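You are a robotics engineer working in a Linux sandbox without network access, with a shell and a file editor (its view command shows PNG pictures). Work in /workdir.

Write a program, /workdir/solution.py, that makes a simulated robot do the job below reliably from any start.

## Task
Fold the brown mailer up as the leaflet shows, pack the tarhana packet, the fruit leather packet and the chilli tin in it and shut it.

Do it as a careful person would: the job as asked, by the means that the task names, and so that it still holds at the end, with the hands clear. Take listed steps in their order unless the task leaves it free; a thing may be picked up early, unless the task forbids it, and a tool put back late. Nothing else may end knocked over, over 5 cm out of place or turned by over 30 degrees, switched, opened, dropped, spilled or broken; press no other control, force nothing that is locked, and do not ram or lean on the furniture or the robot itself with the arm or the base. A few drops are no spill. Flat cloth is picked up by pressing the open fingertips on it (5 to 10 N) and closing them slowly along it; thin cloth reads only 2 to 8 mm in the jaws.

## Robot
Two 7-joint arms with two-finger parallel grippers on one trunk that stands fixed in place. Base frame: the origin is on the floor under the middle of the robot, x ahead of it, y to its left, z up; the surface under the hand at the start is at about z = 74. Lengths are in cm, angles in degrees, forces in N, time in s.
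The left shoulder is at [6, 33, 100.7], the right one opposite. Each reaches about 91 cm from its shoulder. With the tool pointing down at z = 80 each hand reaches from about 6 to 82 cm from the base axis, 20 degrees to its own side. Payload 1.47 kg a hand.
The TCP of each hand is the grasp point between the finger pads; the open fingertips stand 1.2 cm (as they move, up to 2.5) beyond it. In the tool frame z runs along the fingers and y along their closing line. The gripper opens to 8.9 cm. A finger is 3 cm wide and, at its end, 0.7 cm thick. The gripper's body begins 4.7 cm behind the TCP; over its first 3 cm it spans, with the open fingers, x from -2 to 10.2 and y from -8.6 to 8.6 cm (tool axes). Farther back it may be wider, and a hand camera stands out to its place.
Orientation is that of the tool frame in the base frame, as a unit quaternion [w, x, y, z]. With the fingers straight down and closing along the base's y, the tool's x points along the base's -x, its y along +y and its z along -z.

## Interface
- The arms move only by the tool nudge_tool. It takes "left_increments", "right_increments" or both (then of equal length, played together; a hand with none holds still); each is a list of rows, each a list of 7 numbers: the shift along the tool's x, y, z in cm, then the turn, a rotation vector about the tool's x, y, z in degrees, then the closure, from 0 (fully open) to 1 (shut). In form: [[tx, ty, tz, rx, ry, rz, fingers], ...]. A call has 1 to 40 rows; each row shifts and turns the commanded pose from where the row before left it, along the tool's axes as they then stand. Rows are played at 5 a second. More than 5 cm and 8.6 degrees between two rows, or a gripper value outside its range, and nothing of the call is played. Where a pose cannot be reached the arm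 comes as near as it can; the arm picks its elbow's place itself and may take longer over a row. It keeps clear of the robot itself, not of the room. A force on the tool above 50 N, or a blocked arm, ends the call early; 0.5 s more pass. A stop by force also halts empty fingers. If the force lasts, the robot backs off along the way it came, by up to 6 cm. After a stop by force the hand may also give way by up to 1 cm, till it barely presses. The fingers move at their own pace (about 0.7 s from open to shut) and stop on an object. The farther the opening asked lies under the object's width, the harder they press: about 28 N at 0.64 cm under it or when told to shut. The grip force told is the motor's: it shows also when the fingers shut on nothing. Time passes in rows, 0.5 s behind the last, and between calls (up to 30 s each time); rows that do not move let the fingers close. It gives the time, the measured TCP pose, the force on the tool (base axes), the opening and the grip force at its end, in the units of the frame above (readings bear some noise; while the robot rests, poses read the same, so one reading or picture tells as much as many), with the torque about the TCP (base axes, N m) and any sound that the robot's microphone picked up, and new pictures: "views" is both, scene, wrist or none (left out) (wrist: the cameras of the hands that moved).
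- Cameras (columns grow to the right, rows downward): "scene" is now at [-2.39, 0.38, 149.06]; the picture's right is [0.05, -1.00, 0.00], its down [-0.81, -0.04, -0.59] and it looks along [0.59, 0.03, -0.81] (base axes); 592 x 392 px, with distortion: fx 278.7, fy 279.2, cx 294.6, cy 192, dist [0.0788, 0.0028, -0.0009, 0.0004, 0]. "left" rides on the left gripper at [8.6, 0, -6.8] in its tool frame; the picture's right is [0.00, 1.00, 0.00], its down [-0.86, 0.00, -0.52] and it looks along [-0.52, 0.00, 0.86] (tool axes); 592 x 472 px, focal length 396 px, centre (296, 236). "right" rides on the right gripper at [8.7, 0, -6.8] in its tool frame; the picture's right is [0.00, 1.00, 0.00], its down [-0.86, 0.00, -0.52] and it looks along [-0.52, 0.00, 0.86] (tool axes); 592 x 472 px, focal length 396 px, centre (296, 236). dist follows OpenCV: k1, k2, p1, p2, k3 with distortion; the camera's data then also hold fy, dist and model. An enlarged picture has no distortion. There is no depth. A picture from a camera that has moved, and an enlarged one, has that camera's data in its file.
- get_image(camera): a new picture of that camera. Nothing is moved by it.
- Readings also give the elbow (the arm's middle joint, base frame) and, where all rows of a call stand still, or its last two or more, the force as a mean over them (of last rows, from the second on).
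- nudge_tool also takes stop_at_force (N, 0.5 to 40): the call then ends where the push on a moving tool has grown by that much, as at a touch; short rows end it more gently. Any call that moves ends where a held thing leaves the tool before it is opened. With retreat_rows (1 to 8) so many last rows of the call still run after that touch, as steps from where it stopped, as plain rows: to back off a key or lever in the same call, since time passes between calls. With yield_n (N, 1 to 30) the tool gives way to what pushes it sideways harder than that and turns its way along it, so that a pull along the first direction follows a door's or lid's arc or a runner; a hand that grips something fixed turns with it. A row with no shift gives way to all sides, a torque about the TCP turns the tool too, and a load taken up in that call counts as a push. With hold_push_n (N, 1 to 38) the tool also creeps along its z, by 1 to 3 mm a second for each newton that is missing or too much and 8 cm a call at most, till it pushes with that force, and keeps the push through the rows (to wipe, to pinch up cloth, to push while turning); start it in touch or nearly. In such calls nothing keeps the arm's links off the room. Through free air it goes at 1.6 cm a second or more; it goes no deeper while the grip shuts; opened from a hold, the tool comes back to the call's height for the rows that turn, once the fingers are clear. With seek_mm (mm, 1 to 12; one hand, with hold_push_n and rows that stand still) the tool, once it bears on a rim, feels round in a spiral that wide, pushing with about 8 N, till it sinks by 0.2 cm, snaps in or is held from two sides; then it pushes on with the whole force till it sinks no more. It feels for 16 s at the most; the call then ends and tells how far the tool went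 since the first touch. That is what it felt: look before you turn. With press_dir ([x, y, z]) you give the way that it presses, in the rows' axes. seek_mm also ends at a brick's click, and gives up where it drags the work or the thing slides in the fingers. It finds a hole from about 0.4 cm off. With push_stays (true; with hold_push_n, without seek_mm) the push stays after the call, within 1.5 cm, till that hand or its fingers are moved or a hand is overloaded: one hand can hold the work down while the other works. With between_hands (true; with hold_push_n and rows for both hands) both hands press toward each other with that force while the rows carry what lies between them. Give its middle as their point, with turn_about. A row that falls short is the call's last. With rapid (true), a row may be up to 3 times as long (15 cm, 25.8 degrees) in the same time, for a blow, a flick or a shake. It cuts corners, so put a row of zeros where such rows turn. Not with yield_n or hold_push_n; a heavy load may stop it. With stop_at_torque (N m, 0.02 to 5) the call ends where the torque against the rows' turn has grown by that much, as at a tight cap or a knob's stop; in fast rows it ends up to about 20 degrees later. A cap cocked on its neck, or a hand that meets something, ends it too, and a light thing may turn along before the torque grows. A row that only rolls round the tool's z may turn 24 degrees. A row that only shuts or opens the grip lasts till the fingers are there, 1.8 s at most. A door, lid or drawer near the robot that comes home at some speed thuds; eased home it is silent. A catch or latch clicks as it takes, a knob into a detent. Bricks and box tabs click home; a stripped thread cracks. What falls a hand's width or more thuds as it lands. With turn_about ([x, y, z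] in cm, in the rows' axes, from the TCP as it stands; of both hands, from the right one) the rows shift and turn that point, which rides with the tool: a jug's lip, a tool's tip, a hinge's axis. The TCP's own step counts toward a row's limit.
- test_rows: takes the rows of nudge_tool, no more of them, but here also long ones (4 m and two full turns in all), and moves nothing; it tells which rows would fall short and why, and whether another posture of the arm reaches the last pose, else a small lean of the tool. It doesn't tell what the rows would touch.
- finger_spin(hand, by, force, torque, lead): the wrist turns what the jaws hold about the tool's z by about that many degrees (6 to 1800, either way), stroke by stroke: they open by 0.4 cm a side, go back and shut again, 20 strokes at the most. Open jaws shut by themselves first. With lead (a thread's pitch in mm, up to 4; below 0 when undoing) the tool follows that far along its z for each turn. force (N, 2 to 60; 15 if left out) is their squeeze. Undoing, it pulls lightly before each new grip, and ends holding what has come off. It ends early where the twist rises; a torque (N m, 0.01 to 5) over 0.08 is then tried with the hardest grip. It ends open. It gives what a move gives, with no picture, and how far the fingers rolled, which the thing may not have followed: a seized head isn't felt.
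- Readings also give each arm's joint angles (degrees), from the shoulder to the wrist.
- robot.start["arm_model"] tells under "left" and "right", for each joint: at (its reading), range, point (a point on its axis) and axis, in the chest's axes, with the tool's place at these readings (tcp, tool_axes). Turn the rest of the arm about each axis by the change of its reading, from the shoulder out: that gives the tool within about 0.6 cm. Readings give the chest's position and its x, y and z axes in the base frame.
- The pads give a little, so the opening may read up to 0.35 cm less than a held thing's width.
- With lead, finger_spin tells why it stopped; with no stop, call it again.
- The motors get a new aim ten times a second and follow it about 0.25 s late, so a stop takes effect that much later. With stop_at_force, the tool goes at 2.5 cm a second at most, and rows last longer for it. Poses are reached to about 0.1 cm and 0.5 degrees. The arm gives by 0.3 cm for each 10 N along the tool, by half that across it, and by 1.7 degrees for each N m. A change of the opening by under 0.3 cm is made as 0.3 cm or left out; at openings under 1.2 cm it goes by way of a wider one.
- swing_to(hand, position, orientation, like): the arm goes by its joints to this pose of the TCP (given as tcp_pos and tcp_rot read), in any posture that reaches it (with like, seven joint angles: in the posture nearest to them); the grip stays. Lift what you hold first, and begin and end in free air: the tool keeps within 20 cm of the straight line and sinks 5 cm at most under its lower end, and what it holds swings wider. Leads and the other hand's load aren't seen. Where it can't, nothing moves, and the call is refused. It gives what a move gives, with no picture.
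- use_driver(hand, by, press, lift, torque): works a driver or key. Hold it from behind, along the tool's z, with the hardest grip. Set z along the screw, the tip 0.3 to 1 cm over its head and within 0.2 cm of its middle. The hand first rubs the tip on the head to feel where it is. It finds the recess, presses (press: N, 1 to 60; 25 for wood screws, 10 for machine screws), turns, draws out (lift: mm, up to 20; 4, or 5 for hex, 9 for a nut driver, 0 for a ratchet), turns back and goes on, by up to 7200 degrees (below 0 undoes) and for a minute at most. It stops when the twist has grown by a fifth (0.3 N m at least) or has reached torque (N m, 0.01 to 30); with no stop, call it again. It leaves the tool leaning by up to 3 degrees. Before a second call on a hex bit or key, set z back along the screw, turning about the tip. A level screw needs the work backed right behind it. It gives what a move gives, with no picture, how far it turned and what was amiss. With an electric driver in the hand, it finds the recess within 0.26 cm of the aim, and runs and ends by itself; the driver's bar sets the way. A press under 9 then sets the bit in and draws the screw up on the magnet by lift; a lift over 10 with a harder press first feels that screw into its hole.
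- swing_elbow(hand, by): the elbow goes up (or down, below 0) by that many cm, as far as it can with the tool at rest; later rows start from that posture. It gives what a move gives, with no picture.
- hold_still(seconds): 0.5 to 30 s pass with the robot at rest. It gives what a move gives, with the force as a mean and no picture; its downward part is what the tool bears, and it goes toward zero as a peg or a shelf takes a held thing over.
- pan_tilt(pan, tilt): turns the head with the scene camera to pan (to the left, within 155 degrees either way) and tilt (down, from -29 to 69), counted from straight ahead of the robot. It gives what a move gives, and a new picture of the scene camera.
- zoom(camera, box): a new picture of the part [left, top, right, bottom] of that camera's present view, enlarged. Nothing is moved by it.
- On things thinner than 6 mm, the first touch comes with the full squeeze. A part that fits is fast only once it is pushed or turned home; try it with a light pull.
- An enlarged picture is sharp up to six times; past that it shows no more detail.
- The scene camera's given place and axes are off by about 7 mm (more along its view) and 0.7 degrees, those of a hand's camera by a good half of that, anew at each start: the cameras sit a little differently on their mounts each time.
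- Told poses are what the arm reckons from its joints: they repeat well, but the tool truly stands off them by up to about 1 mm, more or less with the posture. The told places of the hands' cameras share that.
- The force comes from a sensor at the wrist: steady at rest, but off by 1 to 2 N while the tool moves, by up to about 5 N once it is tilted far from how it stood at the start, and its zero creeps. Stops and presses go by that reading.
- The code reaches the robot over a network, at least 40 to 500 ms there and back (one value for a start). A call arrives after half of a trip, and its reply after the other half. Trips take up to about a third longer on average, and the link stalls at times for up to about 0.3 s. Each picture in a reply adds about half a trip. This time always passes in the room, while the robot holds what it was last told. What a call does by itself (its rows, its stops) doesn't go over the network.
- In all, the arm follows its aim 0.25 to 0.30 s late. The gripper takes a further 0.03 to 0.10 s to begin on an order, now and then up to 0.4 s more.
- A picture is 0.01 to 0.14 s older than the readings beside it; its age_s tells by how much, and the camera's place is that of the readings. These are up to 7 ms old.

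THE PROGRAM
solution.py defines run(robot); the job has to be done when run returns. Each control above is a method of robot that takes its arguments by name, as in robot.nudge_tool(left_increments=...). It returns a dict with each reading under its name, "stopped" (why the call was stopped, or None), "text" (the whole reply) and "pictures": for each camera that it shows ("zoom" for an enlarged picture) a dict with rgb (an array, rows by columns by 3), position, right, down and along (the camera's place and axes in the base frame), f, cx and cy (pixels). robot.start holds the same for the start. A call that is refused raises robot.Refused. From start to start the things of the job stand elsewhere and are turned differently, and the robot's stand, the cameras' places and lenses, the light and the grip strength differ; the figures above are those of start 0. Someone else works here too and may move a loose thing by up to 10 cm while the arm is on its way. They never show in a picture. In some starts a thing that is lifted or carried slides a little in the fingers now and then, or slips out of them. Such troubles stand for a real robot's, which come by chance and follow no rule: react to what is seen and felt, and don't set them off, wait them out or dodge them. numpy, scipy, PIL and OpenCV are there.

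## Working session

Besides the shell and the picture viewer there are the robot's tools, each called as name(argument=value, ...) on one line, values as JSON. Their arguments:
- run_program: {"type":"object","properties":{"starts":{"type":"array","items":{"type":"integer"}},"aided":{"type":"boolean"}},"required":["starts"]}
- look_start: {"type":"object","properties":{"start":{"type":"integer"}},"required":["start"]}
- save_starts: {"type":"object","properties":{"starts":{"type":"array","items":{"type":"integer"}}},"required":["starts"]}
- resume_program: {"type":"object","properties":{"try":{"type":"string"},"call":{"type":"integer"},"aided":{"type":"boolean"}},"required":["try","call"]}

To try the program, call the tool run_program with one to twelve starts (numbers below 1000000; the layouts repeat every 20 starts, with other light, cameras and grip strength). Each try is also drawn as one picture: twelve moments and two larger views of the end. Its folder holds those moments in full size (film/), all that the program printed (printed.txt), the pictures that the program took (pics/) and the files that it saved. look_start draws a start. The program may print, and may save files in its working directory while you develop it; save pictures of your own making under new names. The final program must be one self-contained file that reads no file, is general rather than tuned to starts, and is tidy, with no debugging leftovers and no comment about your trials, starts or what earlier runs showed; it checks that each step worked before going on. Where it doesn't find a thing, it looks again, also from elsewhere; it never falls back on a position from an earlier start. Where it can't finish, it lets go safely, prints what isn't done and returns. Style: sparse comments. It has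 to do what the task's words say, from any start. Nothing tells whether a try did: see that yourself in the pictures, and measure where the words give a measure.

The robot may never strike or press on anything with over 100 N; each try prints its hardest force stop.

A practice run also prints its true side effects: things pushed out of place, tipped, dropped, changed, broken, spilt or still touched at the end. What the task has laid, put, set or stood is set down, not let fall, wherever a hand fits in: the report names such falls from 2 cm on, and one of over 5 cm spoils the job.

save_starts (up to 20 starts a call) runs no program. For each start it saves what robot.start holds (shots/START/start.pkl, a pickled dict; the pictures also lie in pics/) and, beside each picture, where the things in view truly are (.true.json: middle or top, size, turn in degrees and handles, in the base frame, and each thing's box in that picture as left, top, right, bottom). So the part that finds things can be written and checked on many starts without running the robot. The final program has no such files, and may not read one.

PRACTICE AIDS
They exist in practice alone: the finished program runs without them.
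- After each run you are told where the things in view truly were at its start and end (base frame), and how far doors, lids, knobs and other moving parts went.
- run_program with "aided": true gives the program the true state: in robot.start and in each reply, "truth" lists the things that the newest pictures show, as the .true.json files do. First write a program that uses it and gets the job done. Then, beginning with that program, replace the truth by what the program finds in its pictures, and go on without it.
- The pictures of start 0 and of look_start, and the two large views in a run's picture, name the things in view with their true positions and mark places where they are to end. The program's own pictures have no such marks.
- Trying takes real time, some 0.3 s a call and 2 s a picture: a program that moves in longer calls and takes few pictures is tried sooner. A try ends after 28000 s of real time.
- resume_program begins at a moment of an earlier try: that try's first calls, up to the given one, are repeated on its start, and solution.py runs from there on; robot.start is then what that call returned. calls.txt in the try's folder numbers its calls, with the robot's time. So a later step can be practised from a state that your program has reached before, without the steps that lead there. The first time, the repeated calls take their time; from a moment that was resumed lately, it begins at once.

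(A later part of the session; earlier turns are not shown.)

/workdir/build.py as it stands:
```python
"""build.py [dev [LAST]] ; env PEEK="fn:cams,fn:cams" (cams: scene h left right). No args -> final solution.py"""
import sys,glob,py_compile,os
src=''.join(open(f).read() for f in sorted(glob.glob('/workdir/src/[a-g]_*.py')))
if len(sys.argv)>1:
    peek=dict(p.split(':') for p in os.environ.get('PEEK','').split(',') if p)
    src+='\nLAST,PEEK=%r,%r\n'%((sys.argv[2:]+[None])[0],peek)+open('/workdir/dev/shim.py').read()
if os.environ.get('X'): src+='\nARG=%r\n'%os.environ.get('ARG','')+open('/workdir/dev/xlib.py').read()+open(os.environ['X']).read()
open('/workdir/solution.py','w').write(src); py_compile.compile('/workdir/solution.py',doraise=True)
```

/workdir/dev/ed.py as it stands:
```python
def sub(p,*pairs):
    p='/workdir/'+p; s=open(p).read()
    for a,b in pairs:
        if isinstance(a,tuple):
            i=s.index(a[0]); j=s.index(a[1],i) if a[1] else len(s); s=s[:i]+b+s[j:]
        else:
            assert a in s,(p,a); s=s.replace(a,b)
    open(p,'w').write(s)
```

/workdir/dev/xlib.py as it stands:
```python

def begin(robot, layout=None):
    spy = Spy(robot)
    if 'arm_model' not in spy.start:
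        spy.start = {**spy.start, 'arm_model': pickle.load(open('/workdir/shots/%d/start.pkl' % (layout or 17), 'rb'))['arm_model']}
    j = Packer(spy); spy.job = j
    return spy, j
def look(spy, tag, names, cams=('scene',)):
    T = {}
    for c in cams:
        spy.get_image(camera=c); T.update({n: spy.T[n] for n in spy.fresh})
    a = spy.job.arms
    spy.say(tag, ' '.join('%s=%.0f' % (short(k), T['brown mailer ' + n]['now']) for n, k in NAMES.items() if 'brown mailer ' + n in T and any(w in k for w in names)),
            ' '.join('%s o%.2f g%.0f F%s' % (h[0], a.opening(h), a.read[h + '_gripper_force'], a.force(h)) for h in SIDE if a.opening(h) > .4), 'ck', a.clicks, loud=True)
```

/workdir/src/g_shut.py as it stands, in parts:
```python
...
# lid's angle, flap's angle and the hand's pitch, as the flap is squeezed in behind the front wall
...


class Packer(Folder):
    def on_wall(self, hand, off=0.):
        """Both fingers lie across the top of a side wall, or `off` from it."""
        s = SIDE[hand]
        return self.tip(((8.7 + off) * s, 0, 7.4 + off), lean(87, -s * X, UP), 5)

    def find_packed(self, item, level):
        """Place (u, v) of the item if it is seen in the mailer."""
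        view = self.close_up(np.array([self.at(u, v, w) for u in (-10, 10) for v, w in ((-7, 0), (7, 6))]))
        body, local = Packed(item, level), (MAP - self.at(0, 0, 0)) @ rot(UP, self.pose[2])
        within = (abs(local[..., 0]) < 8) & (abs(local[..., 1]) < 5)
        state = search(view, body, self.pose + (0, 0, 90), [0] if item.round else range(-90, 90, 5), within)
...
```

resume_program(try="054_start119", call=533, aided=true)

```text
start 119: the program crashed; ended at 1150 s after 53 calls; force stops 1, the hardest at 57 N; side effects: pc chilli on the floor; pc box lid is still touched; pc box flap is still touched; pc box left roll is still touched; pc box left dust is still touched; pc chilli was dropped, not set down; picture: runs/055_start119/film.png
truly, at the start (base frame, cm): brown mailer middle [53.3, 0.2, 74.1], turned 34.0 degrees; tarhana packet middle [59.9, 32.0, 75.4], turned -116.0 degrees; brown mailer inside top [53.1, 0.6, 74.3], turned 34.0 degrees; fruit leather packet middle [77.6, 25.7, 75.0], turned -45.0 degrees; chilli tin middle [56.9, -26.4, 75.5], turned -65.0 degrees; brown mailer tuck flap middle [38.6, 21.7, 74.1], turned to 0.0 degrees (shut 90.0, open 0.0); brown mailer right lid wing middle [51.7, 20.7, 74.1], turned to 0.0 degrees (shut 90.0, open 0.0); brown mailer lid middle [43.3, 14.8, 74.1], turned to -0.0 degrees (shut 90.0, open 0.0); brown mailer right back ear middle [58.0, 14.1, 74.1], turned to 0.0 degrees (shut 90.0, open 0.0); brown mailer back wall middle [48.3, 7.6, 74.1], turned to -0.0 degrees (shut 90.0, open 0.0); brown mailer left lid wing middle [34.8, 9.1, 74.1], turned to 0.0 degrees (shut 90.0, open 0.0); brown mailer left inner wall middle [38.3, -10.1, 74.1], turned to 0.0 degrees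 (shut 90.0, open 0.0); brown mailer left wall top middle [40.8, -8.4, 74.1], turned to 0.0 degrees (shut 90.0, open 0.0); brown mailer left outer wall middle [43.3, -6.6, 74.1], turned to 0.0 degrees (shut 90.0, open 0.0); brown mailer left back ear middle [38.7, 0.8, 74.1], turned to 0.0 degrees (shut 90.0, open 0.0); brown mailer left front ear middle [48.6, -13.6, 74.1], turned to -0.0 degrees (shut 90.0, open 0.0)
truly, at the end (base frame, cm): brown mailer middle [42.8, 3.3, 74.2], turned -113.0 degrees; tarhana packet middle [43.4, 2.1, 75.7], turned -19.0 degrees; brown mailer inside top [43.2, 3.2, 74.3], turned -113.0 degrees; fruit leather packet middle [44.5, 6.8, 75.3], turned 160.0 degrees; brown mailer left wall top middle [46.3, 11.7, 79.6], turned to 94.9 degrees (shut 90.0, open 0.0); brown mailer left inner wall middle [46.1, 11.3, 76.9], turned to 84.3 degrees (shut 90.0, open 0.0); brown mailer lid middle [45.1, 2.4, 84.3], turned to 40.2 degrees (shut 90.0, open 0.0); brown mailer tuck flap middle [40.4, 4.3, 86.9], turned to 107.6 degrees (shut 90.0, open 0.0); brown mailer left lid wing middle [49.3, 11.6, 84.8], turned to -16.9 degrees (shut 90.0, open 0.0); brown mailer right lid wing middle [41.1, -7.0, 84.4], turned to 0.3 degrees (shut 90.0, open 0.0); brown mailer right wall top middle [39.4, -5.0, 79.7], turned to 82.5 degrees (shut 90.0, open 0.0); brown mailer right inner wall middle [39.5, -4.6, 77.0], turned to 96.7 degrees (shut 90.0, open 0.0); brown mailer right outer wall middle [39.2, -5.3, 76.9], turned to 89.5 degrees (shut 90.0, open 0.0); brown mailer right front ear middle [36.2, -3.7, 76.8], turned to 89.5 degrees (shut 90.0, open 0.0); brown mailer back wall middle [48.5, 0.9, 76.9], turned to 88.9 degrees (shut 90.0, open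 0.0); brown mailer front wall middle [37.1, 5.7, 76.9], turned to 89.5 degrees (shut 90.0, open 0.0)
truly, parts that move: brown mailer tuck flap turns from 90 (shut) to 0 (open) degrees: 0 at the start, -1 to 151.4 on the way, 107.6 at the end; brown mailer right lid wing turns from 90 (shut) to 0 (open) degrees: 0 at the start, 0 to 12.2 on the way, 0.3 at the end; brown mailer lid turns from 90 (shut) to 0 (open) degrees: -0 at the start, -38.8 to 48.1 on the way, 40.2 at the end; brown mailer right back ear turns from 90 (shut) to 0 (open) degrees: 0 at the start, -63.2 to 150.6 on the way, 89.5 at the end; brown mailer back wall turns from 90 (shut) to 0 (open) degrees: -0 at the start, -0 to 157.6 on the way, 88.9 at the end; brown mailer left lid wing turns from 90 (shut) to 0 (open) degrees: 0 at the start, -23.1 to 2.9 on the way, -16.9 at the end; brown mailer left inner wall turns from 90 (shut) to 0 (open) degrees: 0 at the start, 0 to 109.9 on the way, 84.3 at the end; brown mailer left wall top turns from 90 (shut) to 0 (open) degrees: 0 at the start, 0 to 98.8 on the way, 94.9 at the end
[10 1114s] held F=90 lid=2 flap=63 lfe=90 l o5.09 g1 F[-3.6  2.6 15.5] r o8.83 g0 F[-0.4 -0.5  0.3] ck 0
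[15 1120s] tilt F=90 lid=38 flap=63 rfe=90 l o5.09 g1 F[-2.8 -1.2 14.3] r o8.93 g2 F[ 9.6 -5.1 11.2] ck 0
[19 1124s] (53, 95, 17) F=90 lid=45 flap=122 l o4.87 g0 F[-4.8 -2.5 14.9] r o5.28 g8 F[ 2.2 -4.1 17.1] ck 0
[23 1127s] (54, 104, 20) F=90 lid=46 flap=130 l o4.87 g0 F[-4.8 -2.3 14.9] r o5.16 g10 F[ 4.4 -5.1 19.4] ck 0
[27 1129s] (56, 109, 20) F=90 lid=46 flap=137 l o4.87 g0 F[-3.2 -3.4 12.6] r o5.28 g12 F[ 7.4 -5.2 20.9] ck 0
[31 1132s] (60, 110, 20) lid=47 flap=142 l o4.87 g0 F[-4.2 -3.2 12.8] r o5.64 g14 F[14.1 -3.9 20.1] ck 0
[35 1135s] (64, 109, 20) lid=47 flap=150 rfe=90 l o4.92 g0 F[-9.8 -6.3 15.1] r o6.00 g11 F[14.8  0.1 12.1] ck 0
[39 1137s] (67, 108, 20) lid=47 flap=147 rfe=90 l o4.92 g0 F[-9.5 -7.3 14.7] r o6.24 g10 F[ 9.1 -3.6 18.1] ck 0
[43 1140s] (70, 106, 20) F=90 lid=48 flap=144 rfe=90 l o4.92 g0 F[-9.2 -7.6 14.4] r o6.53 g4 F[ 3.  -8.1 29.5] ck 0
[47 1143s] (73, 104, 20) F=90 lid=48 flap=135 rfe=90 l o4.87 g0 F[-9.3 -6.5 14.6] r o6.55 g0 F[ -1.1 -10.7  40.4] ck 0
[51 1145s] free F=90 lid=48 flap=108 rfe=90 l o4.80 g0 F[-12.   -8.7  13.8] r o7.97 g0 F[13.5 -0.1 25.8] ck 0
Traceback (most recent call last):
  File "solution.py", line 1681, in run
    arms.move('right', on_lid(80, 8.5, 8, 5), on_lid(84, 9, 8), on_lid(87, 9, 8), step=.7); L('87')
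    ~~~~~~~~~^^^^^^^^^^^^^^^^^^^^^^^^^^^^^^^^^^^^^^^^^^^^^^^^^^^^^^^^^^^^^^^^^^^^^^^^^^^^^
  File "solution.py", line 500, in move
    raise Stuck('the %s hand stopped: %s' % (hand, stopped))
<run_path>.Stuck: the right hand stopped: stopped in row 5 (right hand): the force on the tool passed its limit at 57 N (the readings are from after the stop); the commanded pose is now the measured one
```

```bash
cd /workdir && python3 - <<'E'
exec(open('/workdir/dev/ed.py').read())
sub('src/g_shut.py',(("TUCK = ","\n\n\nclass Packer"),"""TUCK = ((50, 30, -15), (50, 45, -9), (50, 55, -4), (50, 65, 2), (51, 75, 8), (52, 86, 13), (53, 97, 17),
        (54, 108, 20), (56, 113, 20), (60, 115, 20), (64, 114, 20), (67, 113, 20), (70, 111, 20), (73, 106, 20))"""))
E
PEEK="close_lid:scene h" python3 build.py dev
```

```text
(no output)
```

run_program(starts=[103,106,108,110,118,119], aided=true)

```text
start 103: the program ran to its end; ended at 960 s after 440 calls; force stops 0; side effects: none; picture: runs/056_start103/film.png
truly, at the start (base frame, cm): brown mailer middle [43.7, 10.6, 74.1], turned -91.0 degrees; tarhana packet middle [72.2, 21.3, 75.4], turned -19.0 degrees; brown mailer inside top [44.1, 10.5, 74.3], turned -91.0 degrees; fruit leather packet middle [65.0, 40.7, 75.0], turned 21.0 degrees; chilli tin middle [40.7, -18.9, 75.5], turned 109.0 degrees; brown mailer left front ear middle [35.0, 22.4, 74.1], turned to -0.0 degrees (shut 90.0, open 0.0); brown mailer left wall top middle [43.8, 25.7, 74.1], turned to 0.0 degrees (shut 90.0, open 0.0); brown mailer left inner wall middle [43.9, 28.8, 74.1], turned to 0.0 degrees (shut 90.0, open 0.0); brown mailer left outer wall middle [43.8, 22.7, 74.1], turned to 0.0 degrees (shut 90.0, open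 0.0); brown mailer right wall top middle [43.5, -4.6, 74.1], turned to 0.0 degrees (shut 90.0, open 0.0); brown mailer right front ear middle [34.8, -1.1, 74.1], turned to -0.0 degrees (shut 90.0, open 0.0); brown mailer right outer wall middle [43.6, -1.5, 74.1], turned to 0.0 degrees (shut 90.0, open 0.0); brown mailer right inner wall middle [43.5, -7.7, 74.1], turned to 0.0 degrees (shut 90.0, open 0.0); brown mailer right back ear middle [52.3, -1.2, 74.1], turned to 0.0 degrees (shut 90.0, open 0.0); brown mailer left back ear middle [52.6, 22.2, 74.1], turned to 0.0 degrees (shut 90.0, open 0.0); brown mailer front wall middle [34.8, 10.6, 74.1], turned to 0.0 degrees (shut 90.0, open 0.0)
truly, at the end (base frame, cm): brown mailer middle [43.3, -0.5, 74.1], turned -95.0 degrees; brown mailer right wall top middle [42.5, -9.5, 79.7], turned to 87.7 degrees (shut 90.0, open 0.0); brown mailer right outer wall middle [42.5, -9.8, 76.9], turned to 89.5 degrees (shut 90.0, open 0.0); brown mailer right lid wing middle [42.5, -8.6, 77.4], turned to 90.5 degrees (shut 90.0, open 0.0); brown mailer right inner wall middle [42.5, -9.1, 77.0], turned to 91.6 degrees (shut 90.0, open 0.0); brown mailer right front ear middle [39.0, -9.1, 76.8], turned to 89.5 degrees (shut 90.0, open 0.0); brown mailer left wall top middle [44.1, 8.5, 79.6], turned to 91.1 degrees (shut 90.0, open 0.0); brown mailer lid middle [43.3, -0.5, 79.4], turned to 90.9 degrees (shut 90.0, open 0.0); brown mailer left front ear middle [40.6, 8.8, 76.8], turned to 89.5 degrees (shut 90.0, open 0.0); brown mailer left outer wall middle [44.1, 8.8, 76.9], turned to 89.5 degrees (shut 90.0, open 0.0); brown mailer left lid wing middle [43.9, 7.6, 77.4], turned to 92.8 degrees (shut 90.0, open 0.0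); brown mailer left inner wall middle [44.0, 8.1, 76.9], turned to 88.2 degrees (shut 90.0, open 0.0); brown mailer back wall middle [49.3, -1.0, 76.9], turned to 91.2 degrees (shut 90.0, open 0.0); brown mailer tuck flap middle [37.4, 0.0, 76.8], turned to 88.6 degrees (shut 90.0, open 0.0); brown mailer front wall middle [37.1, 0.1, 76.9], turned to 89.2 degrees (shut 90.0, open 0.0)
truly, parts that move: brown mailer left front ear turns from 90 (shut) to 0 (open) degrees: -0 at the start, -9.6 to 152.9 on the way, 89.5 at the end; brown mailer left wall top turns from 90 (shut) to 0 (open) degrees: 0 at the start, 0 to 98.6 on the way, 91.1 at the end; brown mailer left inner wall turns from 90 (shut) to 0 (open) degrees: 0 at the start, 0 to 108.8 on the way, 88.2 at the end; brown mailer left outer wall turns from 90 (shut) to 0 (open) degrees: 0 at the start, -0.7 to 90.5 on the way, 89.5 at the end; brown mailer right wall top turns from 90 (shut) to 0 (open) degrees: 0 at the start, 0 to 98.3 on the way, 87.7 at the end; brown mailer right front ear turns from 90 (shut) to 0 (open) degrees: -0 at the start, -9.6 to 148.6 on the way, 89.5 at the end; brown mailer right outer wall turns from 90 (shut) to 0 (open) degrees: 0 at the start, 0 to 90.5 on the way, 89.5 at the end; brown mailer right inner wall turns from 90 (shut) to 0 (open) degrees: 0 at the start, 0 to 109.3 on the way, 91.6 at the end
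[440 958s] END close_lid

start 106: the program ran to its end; ended at 964 s after 455 calls; force stops 0; side effects: none; picture: runs/056_start106/film.png
truly, at the start (base frame, cm): brown mailer middle [49.6, 2.2, 74.1], turned -106.0 degrees; tarhana packet middle [49.9, 43.1, 75.4], turned 4.0 degrees; brown mailer inside top [50.0, 2.0, 74.3], turned -106.0 degrees; fruit leather packet middle [59.8, 35.4, 75.0], turned -165.0 degrees; chilli tin middle [54.5, -29.2, 75.5], turned -11.0 degrees; brown mailer left inner wall middle [54.5, 19.7, 74.1], turned to 0.0 degrees (shut 90.0, open 0.0); brown mailer left front ear middle [44.3, 15.8, 74.1], turned to -0.0 degrees (shut 90.0, open 0.0); brown mailer left wall top middle [53.6, 16.8, 74.1], turned to 0.0 degrees (shut 90.0, open 0.0); brown mailer left outer wall middle [52.8, 13.8, 74.1], turned to 0.0 degrees (shut 90.0, open 0.0); brown mailer right outer wall middle [46.3, -9.5, 74.1], turned to 0.0 degrees (shut 90.0, open 0.0); brown mailer right wall top middle [45.5, -12.5, 74.1], turned to 0.0 degrees (shut 90.0, open 0.0); brown mailer right inner wall middle [44.7, -15.4, 74.1], turned to 0.0 degrees (shut 90.0, open 0.0); brown mailer right front ear middle [38.0, -6.8, 74.1], turned to -0.0 degrees (shut 90.0, open 0.0); brown mailer right back ear middle [54.9, -11.5, 74.1], turned to 0.0 degrees (shut 90.0, open 0.0); brown mailer left back ear middle [61.2, 11.1, 74.1], turned to 0.0 degrees (shut 90.0, open 0.0); brown mailer front wall middle [41.0, 4.5, 74.1], turned to 0.0 degrees (shut 90.0, open 0.0)
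truly, at the end (base frame, cm): brown mailer middle [46.6, 0.1, 74.1], turned -92.0 degrees; brown mailer right wall top middle [46.3, -9.0, 79.7], turned to 88.6 degrees (shut 90.0, open 0.0); brown mailer right outer wall middle [46.3, -9.3, 76.9], turned to 89.5 degrees (shut 90.0, open 0.0); brown mailer right lid wing middle [46.3, -8.1, 77.4], turned to 92.2 degrees (shut 90.0, open 0.0); brown mailer right inner wall middle [46.3, -8.6, 77.0], turned to 90.6 degrees (shut 90.0, open 0.0); brown mailer right front ear middle [42.9, -8.8, 76.8], turned to 89.5 degrees (shut 90.0, open 0.0); brown mailer left wall top middle [46.9, 9.1, 79.7], turned to 89.7 degrees (shut 90.0, open 0.0); brown mailer lid middle [46.7, 0.0, 79.4], turned to 91.0 degrees (shut 90.0, open 0.0); brown mailer left outer wall middle [46.9, 9.4, 76.9], turned to 89.5 degrees (shut 90.0, open 0.0); brown mailer left front ear middle [43.5, 9.2, 76.8], turned to 89.5 degrees (shut 90.0, open 0.0); brown mailer left lid wing middle [46.8, 8.2, 77.4], turned to 92.4 degrees (shut 90.0, open 0.0); brown mailer left inner wall middle [46.9, 8.7, 77.0], turned to 89.5 degrees (shut 90.0, open 0.0); brown mailer back wall middle [52.7, -0.1, 76.9], turned to 91.2 degrees (shut 90.0, open 0.0); brown mailer tuck flap middle [40.7, 0.2, 76.8], turned to 88.6 degrees (shut 90.0, open 0.0); brown mailer front wall middle [40.4, 0.3, 76.9], turned to 89.2 degrees (shut 90.0, open 0.0)
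truly, parts that move: brown mailer left inner wall turns from 90 (shut) to 0 (open) degrees: 0 at the start, 0 to 108.6 on the way, 89.5 at the end; brown mailer left front ear turns from 90 (shut) to 0 (open) degrees: -0 at the start, -9.6 to 147.9 on the way, 89.5 at the end; brown mailer left wall top turns from 90 (shut) to 0 (open) degrees: 0 at the start, 0 to 98.3 on the way, 89.7 at the end; brown mailer left outer wall turns from 90 (shut) to 0 (open) degrees: 0 at the start, -0.1 to 90.5 on the way, 89.5 at the end; brown mailer right outer wall turns from 90 (shut) to 0 (open) degrees: 0 at the start, 0 to 90.5 on the way, 89.5 at the end; brown mailer right wall top turns from 90 (shut) to 0 (open) degrees: 0 at the start, 0 to 99.1 on the way, 88.6 at the end; brown mailer right inner wall turns from 90 (shut) to 0 (open) degrees: 0 at the start, 0 to 108.5 on the way, 90.6 at the end; brown mailer right front ear turns from 90 (shut) to 0 (open) degrees: -0 at the start, -9.6 to 150.6 on the way, 89.5 at the end
[455 963s] END close_lid

start 108: the program ran to its end; ended at 1024 s after 470 calls; force stops 0; side effects: none; picture: runs/056_start108/film.png
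truly, at the start (base frame, cm): brown mailer middle [55.0, 6.4, 74.1], turned 138.0 degrees; tarhana packet middle [50.7, 37.3, 75.4], turned 120.0 degrees; brown mailer inside top [54.7, 6.1, 74.3], turned 138.0 degrees; fruit leather packet middle [67.9, 26.2, 75.0], turned -11.0 degrees; chilli tin middle [52.3, -30.0, 75.5], turned -174.0 degrees; brown mailer left lid wing middle [50.7, -13.7, 74.1], turned to 0.0 degrees (shut 90.0, open 0.0); brown mailer right inner wall middle [41.5, 18.6, 74.1], turned to 0.0 degrees (shut 90.0, open 0.0); brown mailer lid middle [43.2, -6.7, 74.1], turned to -0.0 degrees (shut 90.0, open 0.0); brown mailer right wall top middle [43.7, 16.6, 74.1], turned to 0.0 degrees (shut 90.0, open 0.0); brown mailer left back ear middle [57.9, -7.9, 74.1], turned to 0.0 degrees (shut 90.0, open 0.0); brown mailer right outer wall middle [46.0, 14.5, 74.1], turned to 0.0 degrees (shut 90.0, open 0.0); brown mailer tuck flap middle [37.6, -13.0, 74.1], turned to -0.0 degrees (shut 90.0, open 0.0); brown mailer back wall middle [49.1, -0.2, 74.1], turned to -0.0 degrees (shut 90.0, open 0.0); brown mailer right front ear middle [52.2, 20.8, 74.1], turned to -0.0 degrees (shut 90.0, open 0.0); brown mailer right back ear middle [40.4, 7.7, 74.1], turned to 0.0 degrees (shut 90.0, open 0.0); brown mailer right lid wing middle [35.5, 0.0, 74.1], turned to 0.0 degrees (shut 90.0, open 0.0)
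truly, at the end (base frame, cm): brown mailer middle [45.9, 0.0, 74.1], turned -96.0 degrees; brown mailer right wall top middle [45.0, -9.0, 79.7], turned to 87.9 degrees (shut 90.0, open 0.0); brown mailer right outer wall middle [44.9, -9.4, 76.9], turned to 89.5 degrees (shut 90.0, open 0.0); brown mailer right lid wing middle [45.0, -8.2, 77.4], turned to 90.8 degrees (shut 90.0, open 0.0); brown mailer right inner wall middle [45.0, -8.6, 77.0], turned to 91.3 degrees (shut 90.0, open 0.0); brown mailer right front ear middle [41.5, -8.7, 76.8], turned to 89.5 degrees (shut 90.0, open 0.0); brown mailer left wall top middle [46.7, 8.9, 79.7], turned to 86.6 degrees (shut 90.0, open 0.0); brown mailer lid middle [45.9, 0.0, 79.4], turned to 90.9 degrees (shut 90.0, open 0.0); brown mailer left front ear middle [43.3, 9.3, 76.8], turned to 89.5 degrees (shut 90.0, open 0.0); brown mailer left outer wall middle [46.8, 9.3, 76.9], turned to 89.5 degrees (shut 90.0, open 0.0); brown mailer left lid wing middle [46.6, 8.1, 77.4], turned to 91.6 degrees (shut 90.0, open 0.0); brown mailer left inner wall middle [46.7, 8.6, 77.0], turned to 92.7 degrees (shut 90.0, open 0.0); brown mailer back wall middle [51.9, -0.6, 76.9], turned to 91.2 degrees (shut 90.0, open 0.0); brown mailer tuck flap middle [40.0, 0.5, 76.8], turned to 88.6 degrees (shut 90.0, open 0.0); brown mailer front wall middle [39.7, 0.6, 76.9], turned to 89.2 degrees (shut 90.0, open 0.0)
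truly, parts that move: brown mailer left lid wing turns from 90 (shut) to 0 (open) degrees: 0 at the start, 0 to 156.5 on the way, 91.6 at the end; brown mailer right inner wall turns from 90 (shut) to 0 (open) degrees: 0 at the start, 0 to 109 on the way, 91.3 at the end; brown mailer lid turns from 90 (shut) to 0 (open) degrees: -0 at the start, -38.3 to 91 on the way, 90.9 at the end; brown mailer right wall top turns from 90 (shut) to 0 (open) degrees: 0 at the start, 0 to 98.2 on the way, 87.9 at the end; brown mailer left back ear turns from 90 (shut) to 0 (open) degrees: 0 at the start, -59.6 to 142.5 on the way, 89.5 at the end; brown mailer right outer wall turns from 90 (shut) to 0 (open) degrees: 0 at the start, 0 to 90.6 on the way, 89.5 at the end; brown mailer tuck flap turns from 90 (shut) to 0 (open) degrees: -0 at the start, -0.7 to 108.7 on the way, 88.6 at the end; brown mailer back wall turns from 90 (shut) to 0 (open) degrees: -0 at the start, -0 to 156.6 on the way, 91.2 at the end
[470 1023s] END close_lid

start 110: the program ran to its end; ended at 988 s after 527 calls; force stops 0; side effects: none; picture: runs/056_start110/film.png
truly, at the start (base frame, cm): brown mailer middle [69.1, -6.6, 74.1], turned 120.0 degrees; tarhana packet middle [48.2, 31.5, 75.4], turned -71.0 degrees; brown mailer inside top [68.8, -6.8, 74.3], turned 120.0 degrees; fruit leather packet middle [70.7, 34.9, 75.0], turned 178.0 degrees; chilli tin middle [60.0, -33.3, 75.5], turned -8.0 degrees; brown mailer right lid wing middle [48.6, -6.5, 74.1], turned to 0.0 degrees (shut 90.0, open 0.0); brown mailer tuck flap middle [46.5, -19.5, 74.1], turned to -0.0 degrees (shut 90.0, open 0.0); brown mailer lid middle [53.8, -15.3, 74.1], turned to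 -0.0 degrees (shut 90.0, open 0.0); brown mailer right back ear middle [55.7, -0.7, 74.1], turned to 0.0 degrees (shut 90.0, open 0.0); brown mailer back wall middle [61.4, -11.0, 74.1], turned to -0.0 degrees (shut 90.0, open 0.0); brown mailer right inner wall middle [60.1, 9.3, 74.1], turned to 0.0 degrees (shut 90.0, open 0.0); brown mailer left lid wing middle [58.7, -24.3, 74.1], turned to 0.0 degrees (shut 90.0, open 0.0); brown mailer right wall top middle [61.6, 6.6, 74.1], turned to 0.0 degrees (shut 90.0, open 0.0); brown mailer right outer wall middle [63.1, 3.9, 74.1], turned to 0.0 degrees (shut 90.0, open 0.0)
truly, at the end (base frame, cm): brown mailer middle [45.9, -1.2, 74.1], turned -99.0 degrees; brown mailer right wall top middle [44.4, -10.1, 79.7], turned to 88.1 degrees (shut 90.0, open 0.0); brown mailer right outer wall middle [44.4, -10.4, 76.9], turned to 89.5 degrees (shut 90.0, open 0.0); brown mailer right lid wing middle [44.5, -9.2, 77.4], turned to 92.6 degrees (shut 90.0, open 0.0); brown mailer right inner wall middle [44.5, -9.7, 77.0], turned to 91.1 degrees (shut 90.0, open 0.0); brown mailer right front ear middle [41.0, -9.5, 76.8], turned to 89.5 degrees (shut 90.0, open 0.0); brown mailer left wall top middle [47.3, 7.7, 79.7], turned to 85.9 degrees (shut 90.0, open 0.0); brown mailer lid middle [45.9, -1.2, 79.4], turned to 91.0 degrees (shut 90.0, open 0.0); brown mailer left front ear middle [43.9, 8.3, 76.8], turned to 89.5 degrees (shut 90.0, open 0.0); brown mailer left outer wall middle [47.4, 8.0, 76.9], turned to 89.5 degrees (shut 90.0, open 0.0); brown mailer left lid wing middle [47.1, 6.9, 77.4], turned to 90.6 degrees (shut 90.0, open 0.0); brown mailer left inner wall middle [47.3, 7.3, 77.0], turned to 93.4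 degrees (shut 90.0, open 0.0); brown mailer back wall middle [51.9, -2.2, 76.9], turned to 91.2 degrees (shut 90.0, open 0.0); brown mailer tuck flap middle [40.1, -0.2, 76.8], turned to 88.6 degrees (shut 90.0, open 0.0); brown mailer front wall middle [39.8, -0.2, 76.9], turned to 89.2 degrees (shut 90.0, open 0.0)
truly, parts that move: brown mailer right lid wing turns from 90 (shut) to 0 (open) degrees: 0 at the start, 0 to 158.9 on the way, 92.6 at the end; brown mailer tuck flap turns from 90 (shut) to 0 (open) degrees: -0 at the start, -0.7 to 108.9 on the way, 88.6 at the end; brown mailer lid turns from 90 (shut) to 0 (open) degrees: -0 at the start, -37.4 to 91 on the way, 91 at the end; brown mailer right back ear turns from 90 (shut) to 0 (open) degrees: 0 at the start, -61.1 to 143.4 on the way, 89.5 at the end; brown mailer back wall turns from 90 (shut) to 0 (open) degrees: -0 at the start, -0 to 157 on the way, 91.2 at the end; brown mailer right inner wall turns from 90 (shut) to 0 (open) degrees: 0 at the start, 0 to 109 on the way, 91.1 at the end; brown mailer left lid wing turns from 90 (shut) to 0 (open) degrees: 0 at the start, 0 to 155.5 on the way, 90.6 at the end; brown mailer right wall top turns from 90 (shut) to 0 (open) degrees: 0 at the start, 0 to 99.1 on the way, 88.1 at the end
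[527 988s] END close_lid

start 118: the program ran to its end; ended at 998 s after 467 calls; force stops 0; side effects: none; picture: runs/056_start118/film.png
truly, at the start (base frame, cm): brown mailer middle [51.5, -13.1, 74.1], turned -105.0 degrees; tarhana packet middle [62.7, 30.6, 75.4], turned -21.0 degrees; brown mailer inside top [51.9, -13.2, 74.3], turned -105.0 degrees; fruit leather packet middle [68.8, 8.5, 75.0], turned 23.0 degrees; chilli tin middle [64.9, -38.6, 75.5], turned 152.0 degrees; brown mailer right front ear middle [40.0, -22.2, 74.1], turned to -0.0 degrees (shut 90.0, open 0.0); brown mailer right wall top middle [47.6, -27.8, 74.1], turned to 0.0 degrees (shut 90.0, open 0.0); brown mailer right outer wall middle [48.4, -24.8, 74.1], turned to 0.0 degrees (shut 90.0, open 0.0); brown mailer right inner wall middle [46.9, -30.7, 74.1], turned to 0.0 degrees (shut 90.0, open 0.0); brown mailer front wall middle [42.9, -10.8, 74.1], turned to 0.0 degrees (shut 90.0, open 0.0); brown mailer right back ear middle [57.0, -26.7, 74.1], turned to 0.0 degrees (shut 90.0, open 0.0); brown mailer left front ear middle [46.0, 0.5, 74.1], turned to -0.0 degrees (shut 90.0, open 0.0); brown mailer left inner wall middle [56.2, 4.5, 74.1], turned to 0.0 degrees (shut 90.0, open 0.0); brown mailer back wall middle [60.1, -15.4, 74.1], turned to -0.0 degrees (shut 90.0, open 0.0); brown mailer left wall top middle [55.4, 1.6, 74.1], turned to 0.0 degrees (shut 90.0, open 0.0); brown mailer left outer wall middle [54.6, -1.4, 74.1], turned to 0.0 degrees (shut 90.0, open 0.0)
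truly, at the end (base frame, cm): brown mailer middle [46.3, -0.6, 74.1], turned -95.0 degrees; brown mailer right wall top middle [45.6, -9.6, 79.7], turned to 86.7 degrees (shut 90.0, open 0.0); brown mailer right outer wall middle [45.6, -10.0, 76.9], turned to 89.5 degrees (shut 90.0, open 0.0); brown mailer right lid wing middle [45.6, -8.7, 77.4], turned to 92.4 degrees (shut 90.0, open 0.0); brown mailer right inner wall middle [45.6, -9.2, 77.0], turned to 92.6 degrees (shut 90.0, open 0.0); brown mailer right front ear middle [42.2, -9.3, 76.8], turned to 89.5 degrees (shut 90.0, open 0.0); brown mailer left wall top middle [47.1, 8.4, 79.7], turned to 86.9 degrees (shut 90.0, open 0.0); brown mailer lid middle [46.4, -0.6, 79.4], turned to 90.9 degrees (shut 90.0, open 0.0); brown mailer left front ear middle [43.6, 8.6, 76.8], turned to 89.5 degrees (shut 90.0, open 0.0); brown mailer left outer wall middle [47.1, 8.7, 76.9], turned to 89.5 degrees (shut 90.0, open 0.0); brown mailer left lid wing middle [46.9, 7.6, 77.4], turned to 89.7 degrees (shut 90.0, open 0.0); brown mailer left inner wall middle [47.0, 8.0, 77.0], turned to 92.3 degrees (shut 90.0, open 0.0); brown mailer back wall middle [52.4, -1.1, 76.9], turned to 91.3 degrees (shut 90.0, open 0.0); brown mailer tuck flap middle [40.5, -0.2, 76.8], turned to 88.6 degrees (shut 90.0, open 0.0); brown mailer front wall middle [40.2, -0.1, 76.9], turned to 89.2 degrees (shut 90.0, open 0.0)
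truly, parts that move: brown mailer right front ear turns from 90 (shut) to 0 (open) degrees: -0 at the start, -5.9 to 148.8 on the way, 89.5 at the end; brown mailer right wall top turns from 90 (shut) to 0 (open) degrees: 0 at the start, 0 to 98.7 on the way, 86.7 at the end; brown mailer right outer wall turns from 90 (shut) to 0 (open) degrees: 0 at the start, 0 to 90.5 on the way, 89.5 at the end; brown mailer right inner wall turns from 90 (shut) to 0 (open) degrees: 0 at the start, 0 to 109.5 on the way, 92.6 at the end; brown mailer front wall turns from 90 (shut) to 0 (open) degrees: 0 at the start, 0 to 137.4 on the way, 89.2 at the end; brown mailer right back ear turns from 90 (shut) to 0 (open) degrees: 0 at the start, -65.2 to 149.9 on the way, 89.5 at the end; brown mailer left front ear turns from 90 (shut) to 0 (open) degrees: -0 at the start, -5.9 to 151.1 on the way, 89.5 at the end; brown mailer left inner wall turns from 90 (shut) to 0 (open) degrees: 0 at the start, 0 to 109.3 on the way, 92.3 at the end
[467 997s] END close_lid

start 119: the program ran to its end; ended at 1087 s after 539 calls; force stops 0; side effects: none; picture: runs/056_start119/film.png
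truly, at the start (base frame, cm): brown mailer middle [53.3, 0.2, 74.1], turned 34.0 degrees; tarhana packet middle [59.9, 32.0, 75.4], turned -116.0 degrees; brown mailer inside top [53.1, 0.6, 74.3], turned 34.0 degrees; fruit leather packet middle [77.6, 25.7, 75.0], turned -45.0 degrees; chilli tin middle [56.9, -26.4, 75.5], turned -65.0 degrees; brown mailer tuck flap middle [38.6, 21.7, 74.1], turned to 0.0 degrees (shut 90.0, open 0.0); brown mailer right lid wing middle [51.7, 20.7, 74.1], turned to 0.0 degrees (shut 90.0, open 0.0); brown mailer lid middle [43.3, 14.8, 74.1], turned to -0.0 degrees (shut 90.0, open 0.0); brown mailer right back ear middle [58.0, 14.1, 74.1], turned to 0.0 degrees (shut 90.0, open 0.0); brown mailer back wall middle [48.3, 7.6, 74.1], turned to -0.0 degrees (shut 90.0, open 0.0); brown mailer left lid wing middle [34.8, 9.1, 74.1], turned to 0.0 degrees (shut 90.0, open 0.0); brown mailer left inner wall middle [38.3, -10.1, 74.1], turned to 0.0 degrees (shut 90.0, open 0.0); brown mailer left wall top middle [40.8, -8.4, 74.1], turned to 0.0 degrees (shut 90.0, open 0.0); brown mailer left outer wall middle [43.3, -6.6, 74.1], turned to 0.0 degrees (shut 90.0, open 0.0); brown mailer left back ear middle [38.7, 0.8, 74.1], turned to 0.0 degrees (shut 90.0, open 0.0); brown mailer left front ear middle [48.6, -13.6, 74.1], turned to -0.0 degrees (shut 90.0, open 0.0)
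truly, at the end (base frame, cm): brown mailer middle [46.4, -0.4, 74.1], turned -94.0 degrees; brown mailer right wall top middle [45.8, -9.4, 79.7], turned to 87.6 degrees (shut 90.0, open 0.0); brown mailer right outer wall middle [45.8, -9.7, 76.9], turned to 89.5 degrees (shut 90.0, open 0.0); brown mailer right lid wing middle [45.8, -8.5, 77.4], turned to 91.6 degrees (shut 90.0, open 0.0); brown mailer right inner wall middle [45.8, -9.0, 77.0], turned to 91.6 degrees (shut 90.0, open 0.0); brown mailer right front ear middle [42.3, -9.1, 76.8], turned to 89.5 degrees (shut 90.0, open 0.0); brown mailer left wall top middle [47.0, 8.6, 79.6], turned to 91.0 degrees (shut 90.0, open 0.0); brown mailer lid middle [46.4, -0.4, 79.4], turned to 90.9 degrees (shut 90.0, open 0.0); brown mailer left front ear middle [43.5, 8.8, 76.8], turned to 89.5 degrees (shut 90.0, open 0.0); brown mailer left outer wall middle [47.0, 9.0, 76.9], turned to 89.5 degrees (shut 90.0, open 0.0); brown mailer left lid wing middle [46.8, 7.7, 77.4], turned to 92.2 degrees (shut 90.0, open 0.0); brown mailer left inner wall middle [46.9, 8.3, 76.9], turned to 88.2 degrees (shut 90.0, open 0.0); brown mailer back wall middle [52.5, -0.8, 76.9], turned to 91.2 degrees (shut 90.0, open 0.0); brown mailer tuck flap middle [40.5, 0.0, 76.8], turned to 88.6 degrees (shut 90.0, open 0.0); brown mailer front wall middle [40.2, 0.0, 76.9], turned to 89.2 degrees (shut 90.0, open 0.0)
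truly, parts that move: brown mailer tuck flap turns from 90 (shut) to 0 (open) degrees: 0 at the start, -0.4 to 108.8 on the way, 88.6 at the end; brown mailer right lid wing turns from 90 (shut) to 0 (open) degrees: 0 at the start, 0 to 156.9 on the way, 91.6 at the end; brown mailer lid turns from 90 (shut) to 0 (open) degrees: -0 at the start, -37.8 to 90.9 on the way, 90.9 at the end; brown mailer right back ear turns from 90 (shut) to 0 (open) degrees: 0 at the start, -68.2 to 142.9 on the way, 89.5 at the end; brown mailer back wall turns from 90 (shut) to 0 (open) degrees: -0 at the start, -0 to 159.1 on the way, 91.2 at the end; brown mailer left lid wing turns from 90 (shut) to 0 (open) degrees: 0 at the start, -0.4 to 157.8 on the way, 92.2 at the end; brown mailer left inner wall turns from 90 (shut) to 0 (open) degrees: 0 at the start, 0 to 108.5 on the way, 88.2 at the end; brown mailer left wall top turns from 90 (shut) to 0 (open) degrees: 0 at the start, 0 to 99.2 on the way, 91 at the end
[35 63s] FAILED clear_table Stuck('the tarhana packet slipped out of the fingers') park:901/check_load:843
[539 1086s] END close_lid
```

```bash
cd /workdir && for s in 103 106 108 110 118 119; do echo "--- $s"; grep 'peek close_lid r' runs/056_start$s/log.txt | sed -E 's/.*(lid=[-0-9]+ flap=[-0-9]+).*M (.*)/\1 \2/' | sed -E 's/lid=//;s/ flap=/\//;s/, 74.1//' | tr '\n' '|'; echo; grep 'packed' runs/056_start$s/log.txt | cut -c1-120; grep -E 'close_lid r e|(close_lid|slide|crease_flap)/hold l' runs/056_start$s/log.txt | sed -E 's/.*F (\[[^]]*\]).*/\1/' | tr -s ' ' | tr '\n' ' '; echo; grep -c OFF runs/056_start$s/log.txt; grep 'set_down' runs/056_start$s/log.txt | grep pack/ | cut -c1-110 | awk 'NR%2==1'; done; python3 build.py; awk 'length>120' solution.py
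```

```text
--- 103
2/62 [43.9, -0.3] -92.0|49/62 [43.9, -0.3] -92.0|69/109 [43.9, -0.3] -92.0|74/100 [43.3, -0.5] -95.0|86/93 [43.3, -0.5] -95.0|91/89 [43.3, -0.5] -95.0|91/89 [43.3, -0.5] -95.0|
[294 680s] packed chilli tin [ 4.5 -2.5] [ 4.4 -2.2  1.8 81.   0. ]
[314 717s] packed tarhana packet [-2.1  0.5] [-2.1  0.7  1.7  0.   0. ]
[338 760s] packed fruit leather packet [-2.2 -0.7] [-2.4  0.5  4.1  0.   0. ]
[-1.9 1.4 12.9] [-3. 3.5 15.1] [-3.2 3.5 15.7] [ 0.2 -0.5 -0.2] [ 0.7 -0.4 1.7] [-3.8 -1.9 5.1] [ 0.3 -0.2 0. ] [ 1.3 -0.6 2. ] [ 3.7 -3.5 9.6] [ 0.1 -0.9 -0.3] 
0
[276 650s]     pack/carry_in/set_down r e [0.1 0.  0.4] F [ 0.2 -0.4  0.5] o 5.12 17.3 [  20   20   21  128  -
[307 708s]     pack/carry_in/set_down l e [-0.1 -0.1  0.4] F [ 0.  -0.3 -0.7] o 5.15 8.2 [  16   23   23  123 
[331 752s]     pack/carry_in/set_down l e [-0.2 -0.1  0.4] F [ 0.4 -0.4  1. ] o 3.96 7.8 [  -1   25   41  122 
--- 106
2/61 [46.6, 0.1] -92.0|49/61 [46.6, 0.0] -92.0|69/108 [46.6, 0.0] -92.0|74/100 [46.6, 0.0] -92.0|86/93 [46.6, 0.0] -92.0|91/89 [46.6, 0.0] -92.0|91/89 [46.6, 0.0] -92.0|
[313 699s] packed chilli tin [ 4.3 -2.6] [  4.5  -2.5   1.8 -12.    0. ]
[333 734s] packed tarhana packet [-2.5  0.6] [-2.6  0.6  1.7  2.   0. ]
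[353 770s] packed fruit leather packet [-2.5 -0.4] [-2.3  0.7  4.1  0.   0. ]
[ 1.4 2.4 13.9] [ 0.3 2.5 16. ] [-0.2 3. 16.6] [-0.2 0.2 -0.4] [ 0.4 -0.2 1.2] [-4.2 -1.3 3.8] [ 1.8 -0.5 1.1] [ 0.6 -0.3 1.5] [ 2.4 -1.8 8.1] [-0.2 0.1 -0.5] 
0
[295 670s]     pack/carry_in/set_down r e [ 0.  -0.   0.5] F [-0.1 -0.2  0.2] o 5.11 17.7 [  13   24   27  123
[326 726s]     pack/carry_in/set_down l e [-0.   0.   0.4] F [-0.7 -0.2 -0.4] o 5.17 7.6 [   9   28   29  118 
[346 762s]     pack/carry_in/set_down l e [-0.1 -0.1  0.3] F [-1.  -0.3  0. ] o 3.95 7.6 [  -7   32   46  116 
--- 108
2/62 [46.5, 0.2] -93.0|48/62 [46.4, 0.2] -93.0|69/108 [46.5, 0.2] -93.0|74/100 [45.9, 0.0] -96.0|86/94 [45.9, 0.0] -96.0|91/89 [45.9, 0.0] -96.0|91/89 [45.9, 0.0] -96.0|
[328 754s] packed chilli tin [ 4.8 -2.9] [ 4.3 -2.4  1.8  9.   0. ]
[348 787s] packed tarhana packet [-2.5  0.3] [-2.5  0.5  1.7  2.   0. ]
[368 824s] packed fruit leather packet [-2.5 -0.2] [-2.3  0.8  4.1  0.   0. ]
[-2.5 -0.6 9.7] [-2.6 0.3 14.3] [-2.7 1.1 14. ] [ 0.1 -0.3 -0.3] [ 1.1 -0.1 1.1] [-2.7 -0.6 2.2] [ 3. -1.5 1.9] [ 0.5 -0.7 0.9] [ 2.7 -2.4 7.8] [ 0.4 -0.3 -0.7] 
0
[310 724s]     pack/carry_in/set_down r e [-0.  -0.1  0.4] F [ 0.1 -0.3  0.3] o 5.07 27.2 [  13   24   26  123
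[341 779s]     pack/carry_in/set_down l e [ 0.1 -0.1  1.1] F [ 0.5 -0.2  0.1] o 5.15 7.5 [  13   25   24  118 
[361 816s]     pack/carry_in/set_down l e [0.  0.  0.4] F [ 0.3 -0.3 -0.1] o 3.98 7.7 [   3   27   36  116  -2
--- 110
2/62 [46.6, -0.9] -95.0|49/61 [46.6, -0.9] -96.0|69/109 [46.6, -0.9] -96.0|73/100 [45.9, -1.2] -99.0|86/93 [45.9, -1.2] -99.0|91/89 [45.9, -1.2] -99.0|91/89 [45.9, -1.2] -99.0|
[381 751s] packed chilli tin [ 4.1 -2.6] [ 4.1 -2.3  1.8 -9.   0. ]
[405 788s] packed tarhana packet [-2.8  0.5] [-2.8  0.7  1.7  2.   0. ]
[425 820s] packed fruit leather packet [-3.3 -0.7] [-3.   0.5  4.1  2.   0. ]
[-1.2 1.1 11. ] [-1.7 2.8 13.1] [-2.5 2.7 13.5] [-0.2 -0.7 0.4] [ 1.5 -0.9 0.8] [-4.5 -2.1 5.2] [ 1.3 -1.5 1.6] [ 0.7 -0.9 1.9] [ 2.5 -3.2 9.1] [-0.2 -0.8 -0.2] 
0
[363 725s]     pack/carry_in/set_down r e [-0.  -0.1  0.5] F [-0.1 -0.9  0.4] o 5.07 26.8 [  13   24   26  123
[398 779s]     pack/carry_in/set_down l e [0.2 0.1 0.6] F [-0.4  0.6 -1. ] o 5.15 6.5 [  10   27   28  117  -2
[418 812s]     pack/carry_in/set_down l e [-0.  -0.   0.4] F [-0.1  0.5  0.1] o 3.95 5.4 [   6   27   33  116 
--- 118
2/62 [46.4, -0.6] -94.0|49/62 [46.3, -0.6] -95.0|70/106 [46.3, -0.6] -95.0|73/101 [46.3, -0.6] -95.0|86/93 [46.3, -0.6] -95.0|91/89 [46.3, -0.6] -95.0|91/89 [46.3, -0.6] -95.0|
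[323 725s] packed chilli tin [ 4.7 -2.9] [  4.2  -2.5   1.8 -27.    0. ]
[343 760s] packed tarhana packet [-2.5  0.3] [-2.5  0.5  1.7  1.   0. ]
[365 801s] packed fruit leather packet [-3.1 -0.4] [-2.8  0.5  4.1  3.   0. ]
[-2.7 1.7 13.3] [-3.9 2. 15.4] [-3.2 2.6 15.6] [-0.1 0.3 -0.3] [1.2 0.6 0.3] [-3. -0.2 1.4] [2.5 0. 1.7] [ 1.1 -0.1 1.5] [ 2.4 -2.4 8.6] [-0.4 -0.1 -0.4] 
0
[305 696s]     pack/carry_in/set_down r e [-0.1  0.1  0.4] F [ 0.  -0.2  0.4] o 5.12 26.9 [  13   24   27  123
[336 752s]     pack/carry_in/set_down l e [-0.1 -0.1  0.4] F [-0.3 -0.4 -0.3] o 5.15 7.8 [  10   27   27  118 
[358 793s]     pack/carry_in/set_down l e [ 0.1 -0.1  0.4] F [-0.4 -0.2  0.8] o 3.95 9.7 [ -13   36   54  115 
--- 119
2/62 [46.4, -0.4] -94.0|49/62 [46.4, -0.4] -94.0|70/105 [46.4, -0.4] -94.0|74/101 [46.4, -0.4] -94.0|86/94 [46.4, -0.4] -94.0|91/89 [46.4, -0.4] -94.0|91/89 [46.4, -0.4] -94.0|
[397 834s] packed chilli tin [ 4.7 -3. ] [  4.4  -2.5   1.8 -76.    0. ]
[417 871s] packed tarhana packet [-2.6  0.7] [-2.5  0.6  1.7  2.   0. ]
[437 903s] packed fruit leather packet [-2.8 -0.5] [-2.4  0.5  4.1  1.   0. ]
[-2.7 2. 11.9] [-2.9 2.8 14.6] [-2.5 2.8 13.9] [-0.2 -0.4 -0.1] [ 0.1 -0.9 2.2] [-2.9 -0.9 1.7] [ 2.6 -0.3 2. ] [ 0.4 -1.1 2.9] [ 2.6 -2.8 8.7] [-0.1 -0.2 0.1] 
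0
[379 805s]     pack/carry_in/set_down r e [0.2 0.1 0.4] F [-0.4 -0.3  0.6] o 5.11 17.2 [  13   24   26  123  -
[410 863s]     pack/carry_in/set_down l e [ 0.1 -0.   0.4] F [-0.9  0.9  0.1] o 5.16 7.3 [   6   28   32  118 
[430 896s]     pack/carry_in/set_down l e [-0.1 -0.   0.4] F [-0.3  0.2  0.5] o 3.96 7.2 [   4   27   35  116 
        reply = self.note(self.robot.swing_to(hand=hand, position=[float(c) for c in p], orientation=[w, x, y, z], **like))
CORNERS = np.array([complex(*p) for p in whole([(3, -11.6), (8, -11.6), (13, -11), (14.8, -9), (21, -5.7), (21, 0), (21, 5.7),
```

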